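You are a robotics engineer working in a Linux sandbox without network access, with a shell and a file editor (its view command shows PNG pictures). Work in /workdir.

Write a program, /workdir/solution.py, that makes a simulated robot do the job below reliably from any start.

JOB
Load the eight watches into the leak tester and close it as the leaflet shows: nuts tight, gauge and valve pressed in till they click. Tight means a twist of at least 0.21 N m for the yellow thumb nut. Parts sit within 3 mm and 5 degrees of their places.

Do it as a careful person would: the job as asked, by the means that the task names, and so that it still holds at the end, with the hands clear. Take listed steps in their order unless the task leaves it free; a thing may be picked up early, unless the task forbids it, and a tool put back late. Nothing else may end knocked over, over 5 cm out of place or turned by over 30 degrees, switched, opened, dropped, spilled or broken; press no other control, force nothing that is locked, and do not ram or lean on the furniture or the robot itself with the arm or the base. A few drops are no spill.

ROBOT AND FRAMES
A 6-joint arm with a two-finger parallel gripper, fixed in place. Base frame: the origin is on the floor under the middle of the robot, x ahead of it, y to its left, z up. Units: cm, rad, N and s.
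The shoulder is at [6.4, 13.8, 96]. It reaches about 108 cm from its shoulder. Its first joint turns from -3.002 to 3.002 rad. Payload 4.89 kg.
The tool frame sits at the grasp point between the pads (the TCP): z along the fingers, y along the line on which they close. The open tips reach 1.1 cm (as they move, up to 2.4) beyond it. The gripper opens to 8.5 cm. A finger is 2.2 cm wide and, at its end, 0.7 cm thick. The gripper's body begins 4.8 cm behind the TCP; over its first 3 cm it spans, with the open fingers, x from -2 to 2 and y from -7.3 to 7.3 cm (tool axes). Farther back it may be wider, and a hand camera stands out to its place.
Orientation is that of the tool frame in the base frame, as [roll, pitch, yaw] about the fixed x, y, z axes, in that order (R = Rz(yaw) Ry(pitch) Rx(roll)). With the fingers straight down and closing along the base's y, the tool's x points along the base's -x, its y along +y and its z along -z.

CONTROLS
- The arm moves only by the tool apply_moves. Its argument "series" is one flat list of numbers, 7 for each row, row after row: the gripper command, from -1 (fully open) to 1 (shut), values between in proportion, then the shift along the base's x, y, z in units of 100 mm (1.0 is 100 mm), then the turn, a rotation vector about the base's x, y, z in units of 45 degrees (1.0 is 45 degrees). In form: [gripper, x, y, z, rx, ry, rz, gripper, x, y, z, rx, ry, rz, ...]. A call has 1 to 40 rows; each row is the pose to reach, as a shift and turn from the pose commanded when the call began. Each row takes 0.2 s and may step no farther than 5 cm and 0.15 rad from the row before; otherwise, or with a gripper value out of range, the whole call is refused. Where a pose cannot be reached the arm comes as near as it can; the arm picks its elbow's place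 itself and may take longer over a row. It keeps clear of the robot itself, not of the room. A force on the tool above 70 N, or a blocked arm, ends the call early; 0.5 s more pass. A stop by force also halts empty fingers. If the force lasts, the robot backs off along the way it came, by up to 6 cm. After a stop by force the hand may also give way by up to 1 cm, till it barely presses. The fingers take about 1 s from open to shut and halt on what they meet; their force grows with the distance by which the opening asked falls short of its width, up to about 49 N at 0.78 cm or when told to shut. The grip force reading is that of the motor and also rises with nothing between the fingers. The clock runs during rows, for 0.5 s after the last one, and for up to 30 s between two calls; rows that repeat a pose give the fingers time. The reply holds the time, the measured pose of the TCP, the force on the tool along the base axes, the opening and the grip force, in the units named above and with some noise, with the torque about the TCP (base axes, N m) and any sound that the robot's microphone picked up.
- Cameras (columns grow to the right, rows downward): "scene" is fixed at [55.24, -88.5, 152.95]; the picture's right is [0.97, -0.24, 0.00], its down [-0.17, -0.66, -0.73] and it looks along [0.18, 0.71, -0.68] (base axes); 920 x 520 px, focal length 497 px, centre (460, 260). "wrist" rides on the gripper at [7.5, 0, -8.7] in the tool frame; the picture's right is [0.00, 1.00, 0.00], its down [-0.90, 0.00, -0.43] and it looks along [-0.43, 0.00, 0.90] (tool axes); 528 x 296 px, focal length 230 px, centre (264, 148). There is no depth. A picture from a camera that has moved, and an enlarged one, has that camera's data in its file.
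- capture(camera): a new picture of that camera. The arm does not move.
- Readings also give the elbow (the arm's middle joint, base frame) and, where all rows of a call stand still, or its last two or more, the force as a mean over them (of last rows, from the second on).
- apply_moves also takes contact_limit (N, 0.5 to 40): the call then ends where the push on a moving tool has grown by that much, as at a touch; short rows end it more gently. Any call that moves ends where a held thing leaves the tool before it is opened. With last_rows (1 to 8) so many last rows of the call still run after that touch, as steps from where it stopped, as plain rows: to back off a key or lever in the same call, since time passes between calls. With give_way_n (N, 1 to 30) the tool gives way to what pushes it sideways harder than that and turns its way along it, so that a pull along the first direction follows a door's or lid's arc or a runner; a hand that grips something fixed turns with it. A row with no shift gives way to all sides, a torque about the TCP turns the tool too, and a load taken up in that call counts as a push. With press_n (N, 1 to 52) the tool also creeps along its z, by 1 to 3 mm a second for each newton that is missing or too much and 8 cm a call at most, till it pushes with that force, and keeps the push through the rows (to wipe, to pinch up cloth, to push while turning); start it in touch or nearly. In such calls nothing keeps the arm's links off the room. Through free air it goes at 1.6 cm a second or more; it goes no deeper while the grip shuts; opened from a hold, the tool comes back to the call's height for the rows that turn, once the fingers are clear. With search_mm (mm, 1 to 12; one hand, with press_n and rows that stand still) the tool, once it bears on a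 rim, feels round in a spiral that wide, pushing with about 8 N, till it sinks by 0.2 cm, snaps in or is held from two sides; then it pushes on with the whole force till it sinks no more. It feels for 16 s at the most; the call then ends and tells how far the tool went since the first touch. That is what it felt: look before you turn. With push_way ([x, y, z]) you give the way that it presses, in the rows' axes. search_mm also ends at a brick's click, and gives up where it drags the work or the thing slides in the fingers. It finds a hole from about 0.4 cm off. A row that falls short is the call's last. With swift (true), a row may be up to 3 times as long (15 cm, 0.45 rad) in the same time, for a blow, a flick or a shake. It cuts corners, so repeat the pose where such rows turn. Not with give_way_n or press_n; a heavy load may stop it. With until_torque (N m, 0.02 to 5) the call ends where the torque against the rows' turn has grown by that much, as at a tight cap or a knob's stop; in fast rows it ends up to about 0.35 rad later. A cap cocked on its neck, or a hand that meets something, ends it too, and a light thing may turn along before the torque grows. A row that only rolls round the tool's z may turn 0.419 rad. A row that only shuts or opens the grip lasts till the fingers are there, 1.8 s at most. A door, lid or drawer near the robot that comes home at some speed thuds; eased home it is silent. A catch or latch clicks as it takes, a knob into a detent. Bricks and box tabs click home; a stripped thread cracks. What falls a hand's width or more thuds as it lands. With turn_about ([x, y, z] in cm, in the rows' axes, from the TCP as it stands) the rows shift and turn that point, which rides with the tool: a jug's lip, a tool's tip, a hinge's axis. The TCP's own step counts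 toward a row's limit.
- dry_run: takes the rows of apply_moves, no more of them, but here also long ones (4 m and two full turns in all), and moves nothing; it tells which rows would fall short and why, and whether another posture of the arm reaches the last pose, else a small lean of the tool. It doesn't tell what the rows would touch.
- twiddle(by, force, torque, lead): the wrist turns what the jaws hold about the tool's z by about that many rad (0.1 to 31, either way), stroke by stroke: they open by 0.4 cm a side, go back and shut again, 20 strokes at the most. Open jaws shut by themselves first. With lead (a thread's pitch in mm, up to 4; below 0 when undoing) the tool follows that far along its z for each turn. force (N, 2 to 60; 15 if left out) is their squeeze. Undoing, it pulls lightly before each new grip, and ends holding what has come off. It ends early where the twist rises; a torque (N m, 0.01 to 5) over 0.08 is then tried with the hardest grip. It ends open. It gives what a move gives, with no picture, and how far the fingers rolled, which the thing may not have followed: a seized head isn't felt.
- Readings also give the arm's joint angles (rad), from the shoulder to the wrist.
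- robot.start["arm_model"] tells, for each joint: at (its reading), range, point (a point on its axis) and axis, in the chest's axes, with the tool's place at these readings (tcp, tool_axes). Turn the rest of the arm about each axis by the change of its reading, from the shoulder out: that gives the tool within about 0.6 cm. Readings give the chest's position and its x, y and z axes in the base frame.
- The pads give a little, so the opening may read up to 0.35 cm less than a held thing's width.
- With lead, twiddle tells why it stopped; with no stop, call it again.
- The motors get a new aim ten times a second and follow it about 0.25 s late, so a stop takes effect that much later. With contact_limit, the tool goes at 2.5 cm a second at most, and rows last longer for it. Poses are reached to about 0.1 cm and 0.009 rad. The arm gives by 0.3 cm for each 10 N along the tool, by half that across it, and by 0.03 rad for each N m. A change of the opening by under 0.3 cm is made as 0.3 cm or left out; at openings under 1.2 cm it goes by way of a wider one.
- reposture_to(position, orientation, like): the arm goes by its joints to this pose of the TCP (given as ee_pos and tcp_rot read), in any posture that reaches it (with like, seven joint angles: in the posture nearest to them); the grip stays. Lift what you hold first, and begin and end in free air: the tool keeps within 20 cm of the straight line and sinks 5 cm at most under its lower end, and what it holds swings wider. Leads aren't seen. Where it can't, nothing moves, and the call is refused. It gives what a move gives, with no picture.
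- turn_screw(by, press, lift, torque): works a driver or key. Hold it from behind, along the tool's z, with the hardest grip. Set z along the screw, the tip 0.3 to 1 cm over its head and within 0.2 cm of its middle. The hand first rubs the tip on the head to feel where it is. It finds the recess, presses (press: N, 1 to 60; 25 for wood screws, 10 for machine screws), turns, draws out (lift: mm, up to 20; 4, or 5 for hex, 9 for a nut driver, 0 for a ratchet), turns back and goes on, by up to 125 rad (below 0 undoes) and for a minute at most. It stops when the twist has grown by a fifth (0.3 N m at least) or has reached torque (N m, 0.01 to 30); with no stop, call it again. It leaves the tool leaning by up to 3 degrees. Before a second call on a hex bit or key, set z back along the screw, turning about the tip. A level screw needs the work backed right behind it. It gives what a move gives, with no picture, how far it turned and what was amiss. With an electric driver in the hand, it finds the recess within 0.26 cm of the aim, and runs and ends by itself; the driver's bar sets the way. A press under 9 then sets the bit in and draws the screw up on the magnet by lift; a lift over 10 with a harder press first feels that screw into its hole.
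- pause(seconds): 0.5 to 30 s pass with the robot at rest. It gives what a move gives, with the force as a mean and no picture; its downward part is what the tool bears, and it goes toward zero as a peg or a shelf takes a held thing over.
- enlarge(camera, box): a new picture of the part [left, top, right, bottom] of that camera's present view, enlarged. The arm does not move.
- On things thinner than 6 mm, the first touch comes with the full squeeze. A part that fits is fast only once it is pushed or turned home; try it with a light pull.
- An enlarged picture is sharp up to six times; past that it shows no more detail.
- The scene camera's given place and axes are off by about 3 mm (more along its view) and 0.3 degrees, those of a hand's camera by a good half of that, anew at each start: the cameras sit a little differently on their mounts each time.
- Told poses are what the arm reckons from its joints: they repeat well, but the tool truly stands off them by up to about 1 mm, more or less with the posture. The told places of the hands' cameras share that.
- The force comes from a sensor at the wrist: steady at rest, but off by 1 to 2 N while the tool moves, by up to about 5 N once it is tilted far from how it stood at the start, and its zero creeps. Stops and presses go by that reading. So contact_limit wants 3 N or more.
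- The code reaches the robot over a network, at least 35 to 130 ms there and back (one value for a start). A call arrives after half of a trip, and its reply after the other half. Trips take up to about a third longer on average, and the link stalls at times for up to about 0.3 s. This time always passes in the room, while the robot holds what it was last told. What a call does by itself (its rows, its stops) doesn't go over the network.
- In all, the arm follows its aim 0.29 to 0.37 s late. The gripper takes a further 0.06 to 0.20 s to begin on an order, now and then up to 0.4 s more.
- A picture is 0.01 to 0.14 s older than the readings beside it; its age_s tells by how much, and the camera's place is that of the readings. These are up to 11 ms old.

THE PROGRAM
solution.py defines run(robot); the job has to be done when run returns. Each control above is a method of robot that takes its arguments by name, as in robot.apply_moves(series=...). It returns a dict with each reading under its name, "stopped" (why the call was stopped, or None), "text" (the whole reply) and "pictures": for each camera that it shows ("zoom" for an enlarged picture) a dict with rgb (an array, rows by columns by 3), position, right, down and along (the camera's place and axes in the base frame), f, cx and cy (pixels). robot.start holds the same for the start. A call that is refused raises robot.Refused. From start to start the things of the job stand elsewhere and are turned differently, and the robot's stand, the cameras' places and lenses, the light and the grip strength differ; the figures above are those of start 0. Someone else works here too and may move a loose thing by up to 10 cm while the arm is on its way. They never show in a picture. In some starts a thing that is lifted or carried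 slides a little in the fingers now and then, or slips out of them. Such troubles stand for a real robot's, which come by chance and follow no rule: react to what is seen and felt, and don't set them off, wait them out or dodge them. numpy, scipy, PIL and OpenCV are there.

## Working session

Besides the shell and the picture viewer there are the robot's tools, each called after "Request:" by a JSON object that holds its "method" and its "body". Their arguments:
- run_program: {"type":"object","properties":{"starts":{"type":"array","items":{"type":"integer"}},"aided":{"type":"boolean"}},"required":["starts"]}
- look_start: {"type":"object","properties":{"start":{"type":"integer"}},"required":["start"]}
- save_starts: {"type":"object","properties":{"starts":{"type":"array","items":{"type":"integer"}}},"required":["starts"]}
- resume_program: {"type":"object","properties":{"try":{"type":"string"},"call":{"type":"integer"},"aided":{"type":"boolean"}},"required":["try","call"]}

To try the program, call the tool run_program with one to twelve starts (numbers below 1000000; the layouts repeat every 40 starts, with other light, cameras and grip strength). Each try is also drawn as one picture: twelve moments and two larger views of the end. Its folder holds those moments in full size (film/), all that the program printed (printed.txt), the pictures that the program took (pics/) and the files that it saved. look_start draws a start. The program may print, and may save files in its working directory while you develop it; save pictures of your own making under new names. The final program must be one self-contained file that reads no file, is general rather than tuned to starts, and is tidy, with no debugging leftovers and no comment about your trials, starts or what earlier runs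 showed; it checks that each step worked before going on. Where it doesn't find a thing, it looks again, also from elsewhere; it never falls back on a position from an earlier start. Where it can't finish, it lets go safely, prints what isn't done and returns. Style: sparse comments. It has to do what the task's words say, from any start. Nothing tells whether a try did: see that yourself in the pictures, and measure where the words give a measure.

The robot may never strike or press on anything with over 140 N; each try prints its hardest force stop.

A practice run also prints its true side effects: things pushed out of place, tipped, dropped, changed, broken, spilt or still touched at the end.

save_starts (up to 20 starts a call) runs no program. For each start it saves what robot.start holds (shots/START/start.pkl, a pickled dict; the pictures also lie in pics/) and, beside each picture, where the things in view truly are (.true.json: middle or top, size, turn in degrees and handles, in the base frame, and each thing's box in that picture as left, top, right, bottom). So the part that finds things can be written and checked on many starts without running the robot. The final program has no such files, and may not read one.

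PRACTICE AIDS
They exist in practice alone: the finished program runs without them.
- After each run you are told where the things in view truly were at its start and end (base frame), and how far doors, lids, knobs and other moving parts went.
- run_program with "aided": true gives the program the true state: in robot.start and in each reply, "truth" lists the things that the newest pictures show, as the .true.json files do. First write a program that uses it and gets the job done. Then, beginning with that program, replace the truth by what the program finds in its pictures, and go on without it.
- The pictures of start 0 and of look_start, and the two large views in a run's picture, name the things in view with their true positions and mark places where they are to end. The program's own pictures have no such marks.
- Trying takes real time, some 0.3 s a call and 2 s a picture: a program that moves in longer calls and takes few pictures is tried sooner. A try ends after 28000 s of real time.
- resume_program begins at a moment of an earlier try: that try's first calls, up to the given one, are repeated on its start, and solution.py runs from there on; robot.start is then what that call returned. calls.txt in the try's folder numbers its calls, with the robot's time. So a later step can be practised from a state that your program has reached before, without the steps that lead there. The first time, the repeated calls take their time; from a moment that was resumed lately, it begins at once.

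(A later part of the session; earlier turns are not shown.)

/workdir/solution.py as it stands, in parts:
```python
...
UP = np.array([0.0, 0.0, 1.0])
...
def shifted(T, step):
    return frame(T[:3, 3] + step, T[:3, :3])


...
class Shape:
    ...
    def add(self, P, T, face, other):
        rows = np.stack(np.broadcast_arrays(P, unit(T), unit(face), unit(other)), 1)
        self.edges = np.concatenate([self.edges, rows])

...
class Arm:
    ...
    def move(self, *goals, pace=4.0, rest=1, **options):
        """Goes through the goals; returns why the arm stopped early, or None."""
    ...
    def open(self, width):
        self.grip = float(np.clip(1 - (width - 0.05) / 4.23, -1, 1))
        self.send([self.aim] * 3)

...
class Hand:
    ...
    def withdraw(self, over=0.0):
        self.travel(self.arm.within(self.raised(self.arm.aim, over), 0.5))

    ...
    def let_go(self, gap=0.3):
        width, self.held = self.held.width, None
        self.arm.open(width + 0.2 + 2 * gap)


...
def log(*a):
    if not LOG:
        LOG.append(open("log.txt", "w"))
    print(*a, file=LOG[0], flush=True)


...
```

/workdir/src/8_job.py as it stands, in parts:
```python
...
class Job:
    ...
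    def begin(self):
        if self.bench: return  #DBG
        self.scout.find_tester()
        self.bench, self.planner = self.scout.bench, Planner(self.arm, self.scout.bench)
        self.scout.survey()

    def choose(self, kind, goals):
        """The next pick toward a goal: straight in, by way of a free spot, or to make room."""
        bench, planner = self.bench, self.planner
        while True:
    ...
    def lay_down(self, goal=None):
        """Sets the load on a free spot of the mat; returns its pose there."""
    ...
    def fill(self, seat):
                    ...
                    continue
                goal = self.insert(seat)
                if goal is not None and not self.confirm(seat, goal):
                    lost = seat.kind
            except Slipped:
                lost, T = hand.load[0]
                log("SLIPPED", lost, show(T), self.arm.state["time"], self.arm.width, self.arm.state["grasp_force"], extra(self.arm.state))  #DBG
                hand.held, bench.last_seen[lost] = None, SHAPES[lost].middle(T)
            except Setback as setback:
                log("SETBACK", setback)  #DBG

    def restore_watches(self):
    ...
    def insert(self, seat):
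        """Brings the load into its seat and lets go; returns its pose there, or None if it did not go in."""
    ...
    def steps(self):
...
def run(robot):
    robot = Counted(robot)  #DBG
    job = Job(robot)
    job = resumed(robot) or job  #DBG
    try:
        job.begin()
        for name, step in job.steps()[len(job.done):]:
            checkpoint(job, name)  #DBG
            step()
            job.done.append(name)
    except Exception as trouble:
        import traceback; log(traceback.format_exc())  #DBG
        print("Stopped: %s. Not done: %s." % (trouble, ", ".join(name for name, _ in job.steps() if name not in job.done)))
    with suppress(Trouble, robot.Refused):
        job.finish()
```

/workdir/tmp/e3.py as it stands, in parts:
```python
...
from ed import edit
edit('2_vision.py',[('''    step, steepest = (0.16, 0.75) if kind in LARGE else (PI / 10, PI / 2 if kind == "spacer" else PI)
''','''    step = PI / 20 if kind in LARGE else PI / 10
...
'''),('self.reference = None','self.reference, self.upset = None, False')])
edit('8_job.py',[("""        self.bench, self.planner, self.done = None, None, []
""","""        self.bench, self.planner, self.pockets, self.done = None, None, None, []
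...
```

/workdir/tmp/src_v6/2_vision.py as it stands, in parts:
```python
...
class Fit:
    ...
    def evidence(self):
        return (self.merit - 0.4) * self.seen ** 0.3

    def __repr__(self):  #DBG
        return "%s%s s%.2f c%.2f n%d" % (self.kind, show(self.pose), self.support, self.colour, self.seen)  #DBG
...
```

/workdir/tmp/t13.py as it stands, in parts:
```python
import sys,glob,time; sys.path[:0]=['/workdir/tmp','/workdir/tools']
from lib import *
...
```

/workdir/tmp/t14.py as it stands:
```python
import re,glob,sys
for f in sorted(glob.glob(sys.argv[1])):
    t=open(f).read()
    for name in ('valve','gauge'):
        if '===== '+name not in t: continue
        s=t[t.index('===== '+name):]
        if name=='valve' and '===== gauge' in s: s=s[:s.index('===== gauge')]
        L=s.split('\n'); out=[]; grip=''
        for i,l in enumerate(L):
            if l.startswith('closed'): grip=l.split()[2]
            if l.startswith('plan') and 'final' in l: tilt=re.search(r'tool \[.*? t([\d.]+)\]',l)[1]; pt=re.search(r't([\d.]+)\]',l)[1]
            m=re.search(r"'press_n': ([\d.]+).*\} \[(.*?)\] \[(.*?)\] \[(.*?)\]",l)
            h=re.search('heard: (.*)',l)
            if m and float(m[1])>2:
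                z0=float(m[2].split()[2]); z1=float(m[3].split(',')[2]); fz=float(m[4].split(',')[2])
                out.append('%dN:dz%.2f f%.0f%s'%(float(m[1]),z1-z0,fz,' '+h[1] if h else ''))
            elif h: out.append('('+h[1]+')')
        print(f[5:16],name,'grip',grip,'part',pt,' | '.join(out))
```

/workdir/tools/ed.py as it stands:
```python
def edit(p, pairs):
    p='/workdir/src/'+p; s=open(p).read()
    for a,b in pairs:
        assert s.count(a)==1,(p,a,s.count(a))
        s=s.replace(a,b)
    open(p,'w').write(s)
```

```bash
cd /workdir; for d in runs/029_start*; do echo "$d: stopped=$(grep -c Stopped $d/printed.txt) slip=$(grep -c SLIPPED $d/log.txt) stuck=$(grep -c STUCK $d/log.txt) doubt=$(grep -c DOUBT $d/log.txt) barred=$(grep -c BARRED $d/log.txt) search=$(grep -c SEARCH $d/log.txt) setback=$(grep -c SETBACK $d/log.txt) relay=$(grep -c RELAY $d/log.txt) pushed=$(grep -c PUSHED $d/log.txt) felt=$(grep -c FELT $d/log.txt) thud=$(grep -c thud $d/log.txt) pop=$(grep -c 'heard.*pop' $d/log.txt) snap=$(grep '^  move' $d/log.txt | grep -c snap)"; done; cat runs/029_start80/printed.txt | head; python3 tmp/t14.py 'runs/029_*/log.txt' | cut -c1-200 | head -40
```

```text
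runs/029_start80: stopped=0 slip=2 stuck=0 doubt=0 barred=0 search=3 setback=0 relay=3 pushed=0 felt=1 thud=0 pop=0 snap=2
runs/029_start84: stopped=0 slip=2 stuck=0 doubt=0 barred=0 search=2 setback=0 relay=1 pushed=1 felt=0 thud=0 pop=0 snap=2
runs/029_start86: stopped=0 slip=1 stuck=0 doubt=1 barred=0 search=3 setback=0 relay=4 pushed=0 felt=1 thud=2 pop=0 snap=2
runs/029_start87: stopped=0 slip=0 stuck=0 doubt=0 barred=0 search=1 setback=0 relay=3 pushed=0 felt=0 thud=0 pop=0 snap=2
runs/029_start88: stopped=0 slip=3 stuck=0 doubt=0 barred=0 search=3 setback=0 relay=5 pushed=0 felt=1 thud=0 pop=0 snap=2
runs/029_start89: stopped=0 slip=0 stuck=0 doubt=1 barred=0 search=1 setback=0 relay=5 pushed=0 felt=0 thud=0 pop=0 snap=2
runs/029_start91: stopped=0 slip=3 stuck=0 doubt=0 barred=0 search=3 setback=0 relay=4 pushed=1 felt=0 thud=0 pop=0 snap=2
runs/029_start92: stopped=0 slip=2 stuck=1 doubt=0 barred=0 search=3 setback=0 relay=1 pushed=1 felt=0 thud=0 pop=0 snap=2
runs/029_start93: stopped=0 slip=1 stuck=0 doubt=1 barred=0 search=2 setback=0 relay=2 pushed=0 felt=0 thud=0 pop=0 snap=2
runs/029_start97: stopped=0 slip=1 stuck=0 doubt=1 barred=0 search=1 setback=0 relay=4 pushed=0 felt=0 thud=0 pop=0 snap=2
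runs/029_start98: stopped=0 slip=1 stuck=0 doubt=0 barred=0 search=1 setback=0 relay=3 pushed=1 felt=0 thud=0 pop=0 snap=2
runs/029_start99: stopped=0 slip=0 stuck=0 doubt=0 barred=0 search=0 setback=0 relay=0 pushed=1 felt=0 thud=0 pop=0 snap=2
029_start80 valve grip 44.8 part 83.0 28N:dz-0.70 f27 snap
029_start80 gauge grip 43.4 part 0.1 28N:dz-0.11 f28 snap
029_start84 valve grip 45.3 part 81.6 28N:dz-0.65 f28 snap
029_start84 gauge grip 43.5 part 0.0 28N:dz-0.03 f27 | 42N:dz-0.15 f42 snap | (snap gauge[76.02 -3.51 85.06 y15.0 t0.3] s0.97 c1.00 n121 [0.01 -0.00 -0.02 y0.0 t0.3])
029_start86 valve grip 44.6 part 82.8 (thud) | (thud) | 28N:dz-0.60 f28 snap
029_start86 gauge grip 43.6 part 0.0 28N:dz-0.10 f27 snap
029_start87 valve grip 43.7 part 82.8 28N:dz-1.28 f24 snap
029_start87 gauge grip 43.1 part 0.0 28N:dz-0.14 f28 snap
029_start88 valve grip 43.1 part 81.7 28N:dz-1.04 f25 snap
029_start88 gauge grip 42.0 part 45.9 28N:dz-0.13 f27 snap
029_start89 valve grip 37.3 part 82.6 28N:dz-0.75 f28 snap
029_start89 gauge grip 37.7 part 0.1 28N:dz-0.14 f28 snap
029_start91 valve grip 46.9 part 81.8 28N:dz-1.10 f25 snap
029_start91 gauge grip 45.7 part 47.3 28N:dz-0.03 f28 | 42N:dz-0.11 f43 snap | (snap gauge[75.93 -23.43 85.01 y-29.9 t0.3] s0.94 c1.00 n120 [-0.05 -0.02 0.03 y-0.0 t0.3])
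029_start92 valve grip 47.2 part 82.7 28N:dz-1.03 f25 snap
029_start92 gauge grip 45.5 part 47.0 28N:dz-0.03 f26 | 42N:dz-0.15 f41 snap | (snap gauge[81.17 -3.52 85.05 y-15.0 t0.0] s0.94 c1.00 n121 [0.06 0.02 -0.02 y0.0 t0.0])
029_start93 valve grip 48.6 part 82.9 28N:dz-0.79 f26 snap
029_start93 gauge grip 47.0 part 47.9 28N:dz-0.17 f28 snap
029_start97 valve grip 45.1 part 82.6 28N:dz-1.24 f24 snap
029_start97 gauge grip 44.6 part 48.0 28N:dz-0.15 f28 snap
029_start98 valve grip 43.8 part 82.7 28N:dz-1.23 f24 snap
029_start98 gauge grip 43.2 part 0.1 28N:dz-0.02 f27 | 42N:dz-0.13 f41 snap | (snap gauge[76.01 -13.55 85.14 y-0.2 t0.2] s0.96 c1.00 n121 [0.03 -0.02 0.05 y0.0 t0.2])
029_start99 valve grip 39.3 part 83.2 28N:dz-1.24 f24 snap
029_start99 gauge grip 37.6 part 0.0 28N:dz-0.08 f28 | 42N:dz-0.13 f42 snap | (snap gauge[54.88 -45.66 85.11 y15.1 t0.3] s0.93 c1.00 n121 [-0.01 -0.05 0.01 y-0.0 t0.3])
```

```bash
cd /workdir && grep -h "^tightened" runs/029_*/log.txt | awk '{print $2, $8, $9, $(NF-2), $NF}' | sort | uniq -c | sort -k1,1nr | head -20; grep -h "^twiddle" runs/029_start80/log.txt | cut -c1-330 | head -24
```

```text
      2 True s0.92 c1.00 0.04 t0.2]
      2 True s0.93 c1.00 -0.00 t0.3]
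      2 True s0.94 c1.00 -0.03 t0.2]
      2 True s0.95 c1.00 0.01 t0.1]
      2 True s0.95 c1.00 0.03 t0.1]
      2 True s0.97 c1.00 -0.00 t0.1]
      1 True s0.85 c1.00 -0.02 t0.2]
      1 True s0.88 c1.00 0.01 t0.3]
      1 True s0.89 c1.00 -0.01 t0.4]
      1 True s0.90 c1.00 -0.01 t0.2]
      1 True s0.90 c1.00 -0.03 t0.1]
      1 True s0.90 c1.00 0.02 t0.1]
      1 True s0.90 c1.00 0.02 t0.2]
      1 True s0.90 c1.00 0.02 t0.5]
      1 True s0.90 c1.00 0.03 t0.2]
      1 True s0.90 c1.00 0.03 t0.4]
      1 True s0.91 c1.00 -0.01 t0.1]
      1 True s0.91 c1.00 -0.01 t0.2]
      1 True s0.91 c1.00 -0.02 t0.3]
      1 True s0.91 c1.00 -0.04 t0.4]
twiddle [95.32, -3.27, 87.4] 15.184 None fingers rolled: 15.184 | strokes: 6
twiddle [95.18, -3.4, 87.13] 15.708 None fingers rolled: 15.708 | strokes: 6
twiddle [95.13, -3.34, 87.15] 2.112 None fingers rolled: 2.112 | strokes: 2
twiddle [81.44, 4.64, 87.42] 15.359 None fingers rolled: 15.359 | strokes: 6
twiddle [81.35, 4.61, 87.26] 15.708 None fingers rolled: 15.708 | strokes: 6
twiddle [81.38, 4.6, 87.27] 1.937 None fingers rolled: 1.937 | strokes: 2
twiddle [81.45, -11.29, 87.38] 15.01 None fingers rolled: 15.01 | strokes: 6
twiddle [81.39, -11.36, 87.07] 15.708 None fingers rolled: 15.708 | strokes: 6
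twiddle [81.4, -11.34, 87.05] 2.286 None fingers rolled: 2.286 | strokes: 3
twiddle [81.4, -11.32, 86.88] 4.677 the twist at the wrist rose to the torque asked for fingers rolled: 4.677 | strokes: 4
twiddle [81.35, 4.66, 86.79] 3.927 the twist at the wrist rose to the torque asked for fingers rolled: 3.927 | strokes: 4
twiddle [95.15, -3.28, 86.9] 4.573 the twist at the wrist rose to the torque asked for fingers rolled: 4.573 | strokes: 4
twiddle [95.26, -3.33, 86.86] 0.0 the twist at the wrist rose to the torque asked for fingers rolled: 0.0 | strokes: 2
twiddle [81.44, 4.61, 86.89] 0.0 the twist at the wrist rose to the torque asked for fingers rolled: 0.0 | strokes: 2
twiddle [81.47, -11.35, 86.8] 0.0 the twist at the wrist rose to the torque asked for fingers rolled: 0.0 | strokes: 2
```

```bash
cd /workdir && grep -v '^  move' runs/029_start92/log.txt | grep -B8 -A10 STUCK | cut -c1-220; echo; grep -v '^  move' runs/029_start86/log.txt | grep -A14 -B6 SLIPPED | cut -c1-220; echo; grep -h SLIPPED runs/029_*/log.txt | cut -c1-120
```

```text
INSPECT [ 57.2 -38.4  76.2] 1 valve[58.01 -40.59 74.59 y28.2 t82.7] s0.80 c0.98 n341 TRUTH []

plan valve[58.01 -40.59 74.59 y28.2 t82.7] s0.80 c0.98 n341 final tool [55.87 -37.34 76.70 y123.4 t139.9] cost 1.80 0.8 goal [71.30 -12.02 75.97 y-60.0 t0.0]
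close valve[58.03 -40.54 74.73 y29.2 t83.3] s0.96 c1.00 n84 was [58.01 -40.59 74.59 y28.2 t82.7]
closed 1.96 47.2
gripped valve[57.98 -40.53 74.71 y28.6 t83.1] s0.95 c1.00 n42 free [0.01 0.01 -0.00 y0.0 t0.2] in tool [0.05 -0.04 0.01 y0.1 t0.4]
in hand valve[71.32 -12.10 78.17 y-59.9 t1.1] s0.95 c1.00 n42 same 0.93 of 0.95 change [0.05 -0.05 -0.00 y-0.0 t1.1] 
lowered [0.01 0.01 0.94 y-0.1 t0.2] [0.1, -1.1, 1.0]
STUCK valve 0.9421898096957619
in hand valve[71.27 -12.12 78.16 y-60.1 t1.7] s0.90 c1.00 n42 same 0.90 of 0.95 change [0.06 -0.07 -0.01 y0.0 t1.5] 
lowered [-0.12 -0.02 0.50 y0.1 t0.5] [-1.0, 1.3, -6.5]
placed valve[71.18 -12.00 75.83 y-60.1 t1.6] s0.94 c1.00 n48 [-0.08 -0.10 -0.14 y-0.0 t1.6]

===== gauge call 571 time 1554.0 cpu 63

plan gauge[64.05 -28.84 74.26 y-19.9 t47.0] s0.78 c0.92 n134 final tool [66.74 -29.82 77.16 y160.0 t134.2] cost 0.83 0.8 goal [81.11 -3.53 85.07 y-15.0 t0.0]
close gauge[63.99 -28.88 74.23 y-19.0 t47.3] s0.93 c1.00 n124 was [64.05 -28.84 74.26 y-19.9 t47.0]
close gauge[63.98 -28.81 74.22 y-19.3 t47.4] s0.91 c1.00 n122 was [63.99 -28.88 74.23 y-19.0 t47.3]
closed 4.32 45.5


plan valve[65.38 -59.19 74.50 y-3.8 t80.6] s0.75 c1.00 n120 RELAY tool [68.43 -59.40 76.58 y-3.8 t180.0] cost 0.30 0.8 goal [66.31 -54.83 74.60 y26.2 t82.8]
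close valve[65.26 -59.22 74.59 y-3.6 t82.8] s0.86 c1.00 n118 was [65.25 -59.28 74.49 y-2.4 t82.0]
close valve[65.29 -59.20 74.63 y-3.7 t82.9] s0.92 c1.00 n112 was [65.26 -59.22 74.59 y-3.6 t82.8]
closed 1.96 45.2
gripped valve[65.33 -59.17 74.61 y-3.9 t83.0] s0.83 c0.86 n66 free [-0.00 0.00 -0.00 y-0.0 t0.0] in tool [0.05 -0.02 0.03 y0.1 t0.1]
SLIPPED valve [66.33 -54.83 87.94 y25.7 t83.1] 1386.6 0.0 21.8 heard: thud
SEARCH valve 1
changes []

plan valve[67.70 -54.04 77.74 y0.0 t179.1] s0.80 c1.00 n114 RELAY tool [67.65 -52.97 76.91 y92.7 t145.6] cost 2.17 0.8 goal [66.42 -55.03 74.60 y-56.3 t82.8]
close valve[67.74 -54.07 77.71 y-0.1 t179.9] s0.90 c1.00 n113 was [67.70 -54.04 77.74 y0.0 t179.1]
close valve[67.77 -54.06 77.75 y-0.1 t179.9] s0.92 c1.00 n114 was [67.74 -54.07 77.71 y-0.1 t179.9]
closed 2.0 45.3
gripped valve[67.77 -54.08 77.71 y28.4 t179.3] s0.84 c0.80 n77 free [0.00 -0.00 -0.00 y0.0 t0.0] in tool [-0.13 -0.53 0.14 y-23.3 t16.1]
in hand valve[66.47 -55.01 89.20 y-56.1 t82.4] s0.77 c1.00 n77 same 0.75 of 0.84 change [-0.01 0.03 0.01 y0.0 t0.3] 
in hand valve[67.94 -54.04 90.82 y-27.4 t179.5] s0.80 c0.80 n76 same 0.78 of 0.84 change [-0.02 0.05 0.02 y-0.0 t0.5] 
lowered [-0.01 0.03 -0.16 y0.0 t0.1] [0.8, 0.4, 1.1]
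SEARCH valve 1
changes []


SLIPPED disc [75.14 37.65 79.05 y47.1 t0.5] 316.6 0.0 34.6 
SLIPPED gauge [71.58 -1.83 79.19 y13.1 t0.1] 1582.2 1.56 0.8 
SLIPPED watch [67.54 -34.70 79.02 y-119.7 t0.3] 223.6 3.53 0.0 
SLIPPED watch [68.92 -31.03 78.96 y-107.9 t0.3] 428.9 3.53 0.1 
SLIPPED valve [66.33 -54.83 87.94 y25.7 t83.1] 1386.6 0.0 21.8 heard: thud
SLIPPED disc [69.34 29.47 79.06 y80.7 t0.3] 119.7 0.0 34.5 
SLIPPED disc [70.61 24.93 82.44 y81.6 t0.5] 146.8 0.0 34.8 
SLIPPED nut [74.40 -59.53 78.91 y38.8 t0.1] 785.2 2.55 0.2 
SLIPPED disc [65.59 -2.23 82.38 y68.5 t0.2] 106.8 0.0 33.1 
SLIPPED watch [56.54 -38.18 78.93 y-76.1 t0.3] 271.6 3.51 0.0 
SLIPPED disc [62.64 16.83 78.85 y1.6 t0.2] 364.0 0.0 32.8 
SLIPPED watch [65.80 -42.66 78.99 y126.6 t0.4] 146.6 3.52 0.1 
SLIPPED watch [72.14 -21.24 79.67 y-54.7 t0.5] 385.1 3.52 0.0 
SLIPPED watch [72.45 -41.01 79.01 y74.7 t0.3] 154.7 3.53 0.1 
SLIPPED gauge [84.42 -28.20 85.54 y-2.1 t60.0] 1472.3 0.0 13.8 
SLIPPED watch [68.45 -47.89 79.01 y117.5 t0.3] 432.6 3.56 0.1 
```

View /workdir/runs/029_start88/film.png

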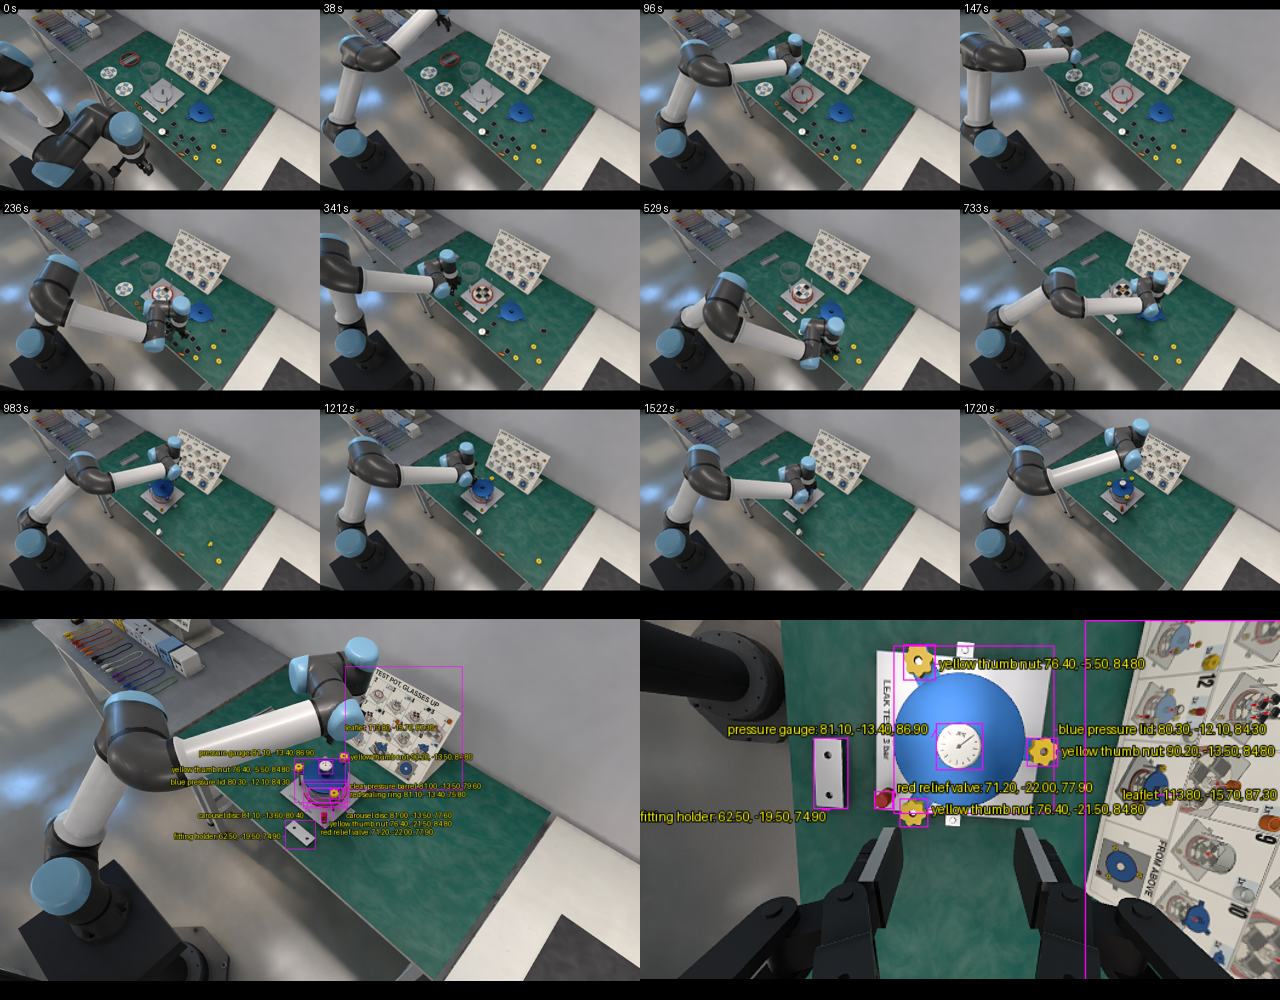

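```bash
cd /workdir && python3 - <<'E'
import sys
sys.path.insert(0,'/workdir/tools')
from ed import edit
edit('8_job.py',[("""        if self.bench:
            if self.hand.held:
                with suppress(Trouble):
                    self.lay_down()
            if self.hand.held:
                self.hand.let_go()
            self.hand.withdraw()
""","""        hand, arm = self.hand, self.arm
        if hand.held:
            with suppress(Exception):
                self.lay_down()
        if hand.held and not arm.empty:
            arm.move(shifted(arm.aim, UP * (self.bench.z - arm.aim[2, 3])), pace=0.5, contact_limit=4.0)
        hand.held = None
        arm.open(arm.width + 0.8)
        if self.bench:
            hand.withdraw()
"""),
("""        for name, step in job.steps()[len(job.done):]:
""","""        for name, step in job.steps():
            if name in job.done: continue  #DBG
""")])
edit('2_vision.py',[("""        return (self.merit - 0.4) * self.seen ** 0.3

    def __repr__""","""        return (self.merit - 0.4) * self.seen ** 0.3
    #DBG
    def __repr__""")])
E
python3 build.py final && cat > tools/lint.py <<'E'
import ast,re,builtins,collections,symtable
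src=open('/workdir/solution.py').read(); tree=ast.parse(src)
names=collections.Counter(n.id for n in ast.walk(tree) if isinstance(n,ast.Name) and isinstance(n.ctx,ast.Load))
attrs=collections.Counter(n.attr for n in ast.walk(tree) if isinstance(n,ast.Attribute) and isinstance(n.ctx,ast.Load))
top=set()
for n in tree.body:
    if isinstance(n,(ast.FunctionDef,ast.ClassDef)): top.add(n.name)
    if isinstance(n,ast.Assign): top|={x.id for t in n.targets for x in ast.walk(t) if isinstance(x,ast.Name)}
    if isinstance(n,(ast.Import,ast.ImportFrom)): top|={(a.asname or a.name) for a in n.names}
print('unused top',[t for t in top if not names[t]])
for c in [n for n in tree.body if isinstance(n,ast.ClassDef)]:
    print(c.name,'unused',[f.name for f in c.body if isinstance(f,ast.FunctionDef) and not attrs[f.name] and f.name!='__init__'], {n.attr for n in ast.walk(c) if isinstance(n,ast.Attribute) and isinstance(n.ctx,ast.Store) and not attrs[n.attr]})
def walk(t):
    for s in t.get_symbols():
        if s.is_global() and s.get_name() not in top and not hasattr(builtins,s.get_name()): print('UNDEFINED',t.get_name(),s.get_name())
    for c in t.get_children(): walk(c)
walk(symtable.symtable(src,'s','exec'))
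for f in [n for n in ast.walk(tree) if isinstance(n,ast.FunctionDef)]:
    loads={n.id for n in ast.walk(f) if isinstance(n,ast.Name) and isinstance(n.ctx,ast.Load)}
    stores={n.id for n in ast.walk(f) if isinstance(n,ast.Name) and isinstance(n.ctx,ast.Store)}|{a.arg for a in f.args.args}
    un=stores-loads-{'_','self'}
    if un: print('unused local',f.name,un)
L=src.splitlines()
print(len(L),'lines; docstrings',src.count('"""')//2,'comments',sum(l.strip().startswith('#') for l in L),'longest',max(map(len,L)),'over120',sum(len(l)>120 for l in L), 'triple blank', len(re.findall(r'\n\n\n\n',src)))
E
python3 tools/lint.py; grep -n -i "log(\|keep(\|FAST\|DBG\|pickle\|open(\"\|truth" solution.py
```

```text
816:    image = view.mask(colour) if colour else np.log(view.rgb[..., 0] + 15)
2076:                self.fasten(kind, aimed)
2086:    def fasten(self, kind, goal):Traceback (most recent call last):
  File "/workdir/build.py", line 13, in <module>
    compile(text,'solution.py','exec')
    ~~~~~~~^^^^^^^^^^^^^^^^^^^^^^^^^^^
  File "solution.py", line 2032
    def restore_watches(self):
IndentationError: expected an indented block after 'except' statement on line 2030
python3.13: can't open file '/workdir/tools/lint.py': [Errno 2] No such file or directory
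```

```bash
cd /workdir && python3 - <<'E'
import sys
sys.path.insert(0,'/workdir/tools')
from ed import edit
edit('8_job.py',[("""            except Setback as setback:
                log("SETBACK", setback)  #DBG
""","""            except Setback:
                log("SETBACK")  #DBG
                continue
""")])
E
cat > tools/lint.py <<'E'
import ast,re,builtins,collections,symtable
src=open('/workdir/solution.py').read(); tree=ast.parse(src)
names=collections.Counter(n.id for n in ast.walk(tree) if isinstance(n,ast.Name) and isinstance(n.ctx,ast.Load))
attrs=collections.Counter(n.attr for n in ast.walk(tree) if isinstance(n,ast.Attribute) and isinstance(n.ctx,ast.Load))
top=set()
for n in tree.body:
    if isinstance(n,(ast.FunctionDef,ast.ClassDef)): top.add(n.name)
    if isinstance(n,ast.Assign): top|={x.id for t in n.targets for x in ast.walk(t) if isinstance(x,ast.Name)}
    if isinstance(n,(ast.Import,ast.ImportFrom)): top|={(a.asname or a.name) for a in n.names}
print('unused top',[t for t in top if not names[t]])
for c in [n for n in tree.body if isinstance(n,ast.ClassDef)]:
    u=[f.name for f in c.body if isinstance(f,ast.FunctionDef) and not attrs[f.name] and f.name!='__init__'], {n.attr for n in ast.walk(c) if isinstance(n,ast.Attribute) and isinstance(n.ctx,ast.Store) and not attrs[n.attr]}
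    if u[0] or u[1]: print(c.name,'unused',u)
def walk(t):
    for s in t.get_symbols():
        if s.is_global() and s.get_name() not in top and not hasattr(builtins,s.get_name()): print('UNDEFINED',t.get_name(),s.get_name())
    for c in t.get_children(): walk(c)
walk(symtable.symtable(src,'s','exec'))
for f in [n for n in ast.walk(tree) if isinstance(n,ast.FunctionDef)]:
    loads={n.id for n in ast.walk(f) if isinstance(n,ast.Name) and isinstance(n.ctx,ast.Load)}
    stores={n.id for n in ast.walk(f) if isinstance(n,ast.Name) and isinstance(n.ctx,ast.Store)}|{a.arg for a in f.args.args}
    un=stores-loads-{'_','self'}
    if un: print('unused local',f.name,un)
L=src.splitlines()
print(len(L),'lines; docstrings',src.count('"""')//2,'comments',sum(l.strip().startswith('#') for l in L),'longest',max(map(len,L)),'over120',sum(len(l)>120 for l in L), 'triple blank', len(re.findall(r'\n\n\n\n',src)))
E
python3 build.py final && python3 tools/lint.py; grep -n -i "[^.]log(\|keep(\|FAST:\|DBG\|pickle\|open(\"\|truth" solution.py; awk 'length>120 {print FILENAME":"FNR": "length}' solution.py | wc -l; for f in src/[0-8]*.py; do grep -v '#DBG' $f | awk -v f=$f 'length>120 {print f": "$0}'; done
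```

```text
unused top ['run']
2241 lines; docstrings 128 comments 7 longest 143 over120 40 triple blank 0
40
src/1_shapes.py:         brackets = [(POCKET + sx * x, sy * y, 0.8) for sx, sy in QUADRANTS for x, y in ((1.8, 1.5), (1.8, 2.1), (1.2, 2.1))]
src/1_shapes.py:         return max(np.linalg.norm(carry(A, ends) - carry(B, ends), axis=1).max(), shape.radius * np.linalg.norm((A - B)[:3, 2]))
src/2_vision.py:     return max((settle([view], kind, T, others) for T in starts), key=lambda fit: fit.merit, default=Fit(kind, np.eye(4)))
src/2_vision.py:     """The best fit near a pose at rest; one that was measured from several sides is changed only for a much better one."""
src/2_vision.py:         fits += [settle(views, kind, S, others, 0.15) for S in scan(views[:1], kind, spins, grid(0.75, 11), 0.15, others, keep=2)]
src/2_vision.py:         for towards, spin in product(np.arange(count) * 2 * PI / count, np.arange(0.0, SHAPES[kind].period or step, step)):
src/2_vision.py:     return [places[0, 0] + [row * step, column * step, 0] for (column, row), radius in sorted(circles, key=lambda c: -c[1])
src/4_bench.py:         sides = [(a, b) for a, b in zip(corners, np.roll(corners, -1, 0)) if a[1] - b[1] > max(18, 2 * abs(a[0] - b[0]))]
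src/4_bench.py:         barrels = [("barrel", shifted(fit.pose, 10 * heading(a))) for fit in self.all_of("barrel") for a in np.arange(16) * PI / 8]
src/4_bench.py:         """Where a fallen part seen toward a place may have its middle: on what is known to be there, or caught higher."""
src/4_bench.py:         return [p for p in blobs(odd * inside > 0.5, places, 0.4 * radius, 1.3 * radius + 1.5) if not self.behind_leaflet(p)]
src/4_bench.py:         return [(kind, T) for kind, T in self.tester + [(other.kind, other.pose) for other in self.sure if other is not fit]
src/4_bench.py:                 if again.support < 0.3 if fit.inspected else again.merit < 0.35 and (again.support < 0.45 or again.colour < 0.3):
src/5_plan.py:     for lean, k, offset, lift in product({side * lean for lean in leans for side in (1, -1)}, range(count), {radius, -radius}, lifts):
src/5_plan.py:         for yaw, lean, depth, aside in product((0.0, PI), np.arange(-1.0, 0.9, 0.2), np.arange(deepest, -0.2, -0.28), asides):
src/5_plan.py:     under = ((SHAPES[kind].hull - grip.tool[:3, 3]) @ grip.tool[:3, :3] @ up.T).min(0) - (hand_corners(grip.width)[[0, 4]] @ up.T).min((0, 1))
src/5_plan.py:     cost = np.where((lean > -1.1) & (lean < 0.92) & (abs(up[:, 1]) < 0.4) & (under < 0.25), 0.3 * abs(lean) + 3 * abs(up[:, 1]), np.inf)
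src/5_plan.py:     local = local[(abs(local[:, 1]) < 9.0) & (abs(local[:, 0]) < np.where(local[:, 2] < -6.7, 11.0, 3.5)) & (local[:, 2] < 4.0), None]
src/5_plan.py:     for height, opening in ((0, width + 2 * gap), (0, width), (1.2, width + 2 * gap), (2.5, width + 2 * gap), (6, width + 2 * gap)):
src/5_plan.py:         return under[:, 2].min() > self.bench.z + 14 or (under[:, 2] > self.bench.relief()[cells_of(under, 2)] + 1.0).all()
src/5_plan.py:         return (gaps > SHAPES[part.kind].radius + 1.0).all() and room(T, grip.width, 0.8, points, self.bench.z - 0.3) > 0.8
src/5_plan.py:                     if not goals or self.direct(part, goals, pose) or any(any(self.picks(part, pose, t)) for t in rests[:rank]):
src/6_hand.py:         need = np.array([T[2, 3] + np.clip((relief[cells_of(P, 2)] + 1.5 - P[:, 2]).max(), 0, self.raised(T)[2, 3] - T[2, 3])
src/6_hand.py:             way = [arm.aim] + arm.steps(arm.aim, ends[0], 2.0) + arm.steps(*ends, 2.0 if self.held else 3.8) + arm.steps(ends[1], goal, 2.0)
src/6_hand.py:         first, last = (shifted(T, UP * min(4.0, high[2, 3] - T[2, 3])) for T, high in ((arm.aim, way[0]), (goal, way[-1])))
src/6_hand.py:             fit = max(fit, *(refine(views, part.kind, fit.pose, LOOSE, near, r) for r in (0.15, 0.4)), key=lambda fit: fit.support)
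src/6_hand.py:         self.held = Load(part.kind, inverse(tool) @ fit.pose, self.arm.width, inverse(free.pose) @ fit.pose, fit.support)
src/7_scout.py:             fits = [match(view, "base", place, BENCH, 2.0) for place, _ in seeds(view, "base", BENCH, view.uncovered([]))]
src/7_scout.py:         others = [(other, T) for other, T in bench.tester + bench.known if apart(T, frame(point)) < SHAPES[other].radius + 12]
src/7_scout.py:             return sunk < (0.6 if kind in LARGE else 0.35) and all(np.linalg.norm(fit.middle - twin) > 0.8 for twin in twins)
src/7_scout.py:         return best if best.support > (0.55 if kind == "watch" else 0.45) and best.colour > 0.55 and best.seen > 40 else None
src/7_scout.py:             spots = carry(bench.base, [(x + start, y + 2 * start, 0) for x in range(-36, 37, 18) for y in range(-96, 97, 24)])
src/7_scout.py:             spots = [p for p in spots if bench.inland(p) > -2 and not bench.behind_leaflet(p) and np.linalg.norm((p - self.arm.hip)[:2]) < 112]
src/8_job.py:         if room(pick, grip.width, plan.gap, points, bench.z - 0.1) < 0.1 or hand.go(grip.before(part, 3.5), contact_limit=6.0):
src/8_job.py:         """Looks afresh for a part that is not as the map had it; if that recurs, from other sides and for another grip."""
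src/8_job.py:         if part.kind == "ring" and not bench.fixed and part.pose[2, 3] > bench.z + 0.6 and not bench.on_tester(part.middle, 6.0):
src/8_job.py:                 poses = (self.planner.free_poses(Fit(*hand.load[0]), hand.held.grip, tilt) for tilt in RESTS.get(kind, (0.0,)))
src/8_job.py:         self.hand.push_at((pinch(goal[:3, 3] + heading(a) * 8.1 + UP * 0.3, a + turn, 0.0, 0.0) for a, turn in sides), 0.12)
src/8_job.py:                 poses = [pinch(goal[:3, 3] + UP * (height - 0.4), k * PI / 6, lean, 0.0) for lean in LEANS[:3] for k in range(12)]
src/8_job.py:         print("Stopped: %s. Not done: %s." % (trouble, ", ".join(name for name, _ in job.steps() if name not in job.done)))
```

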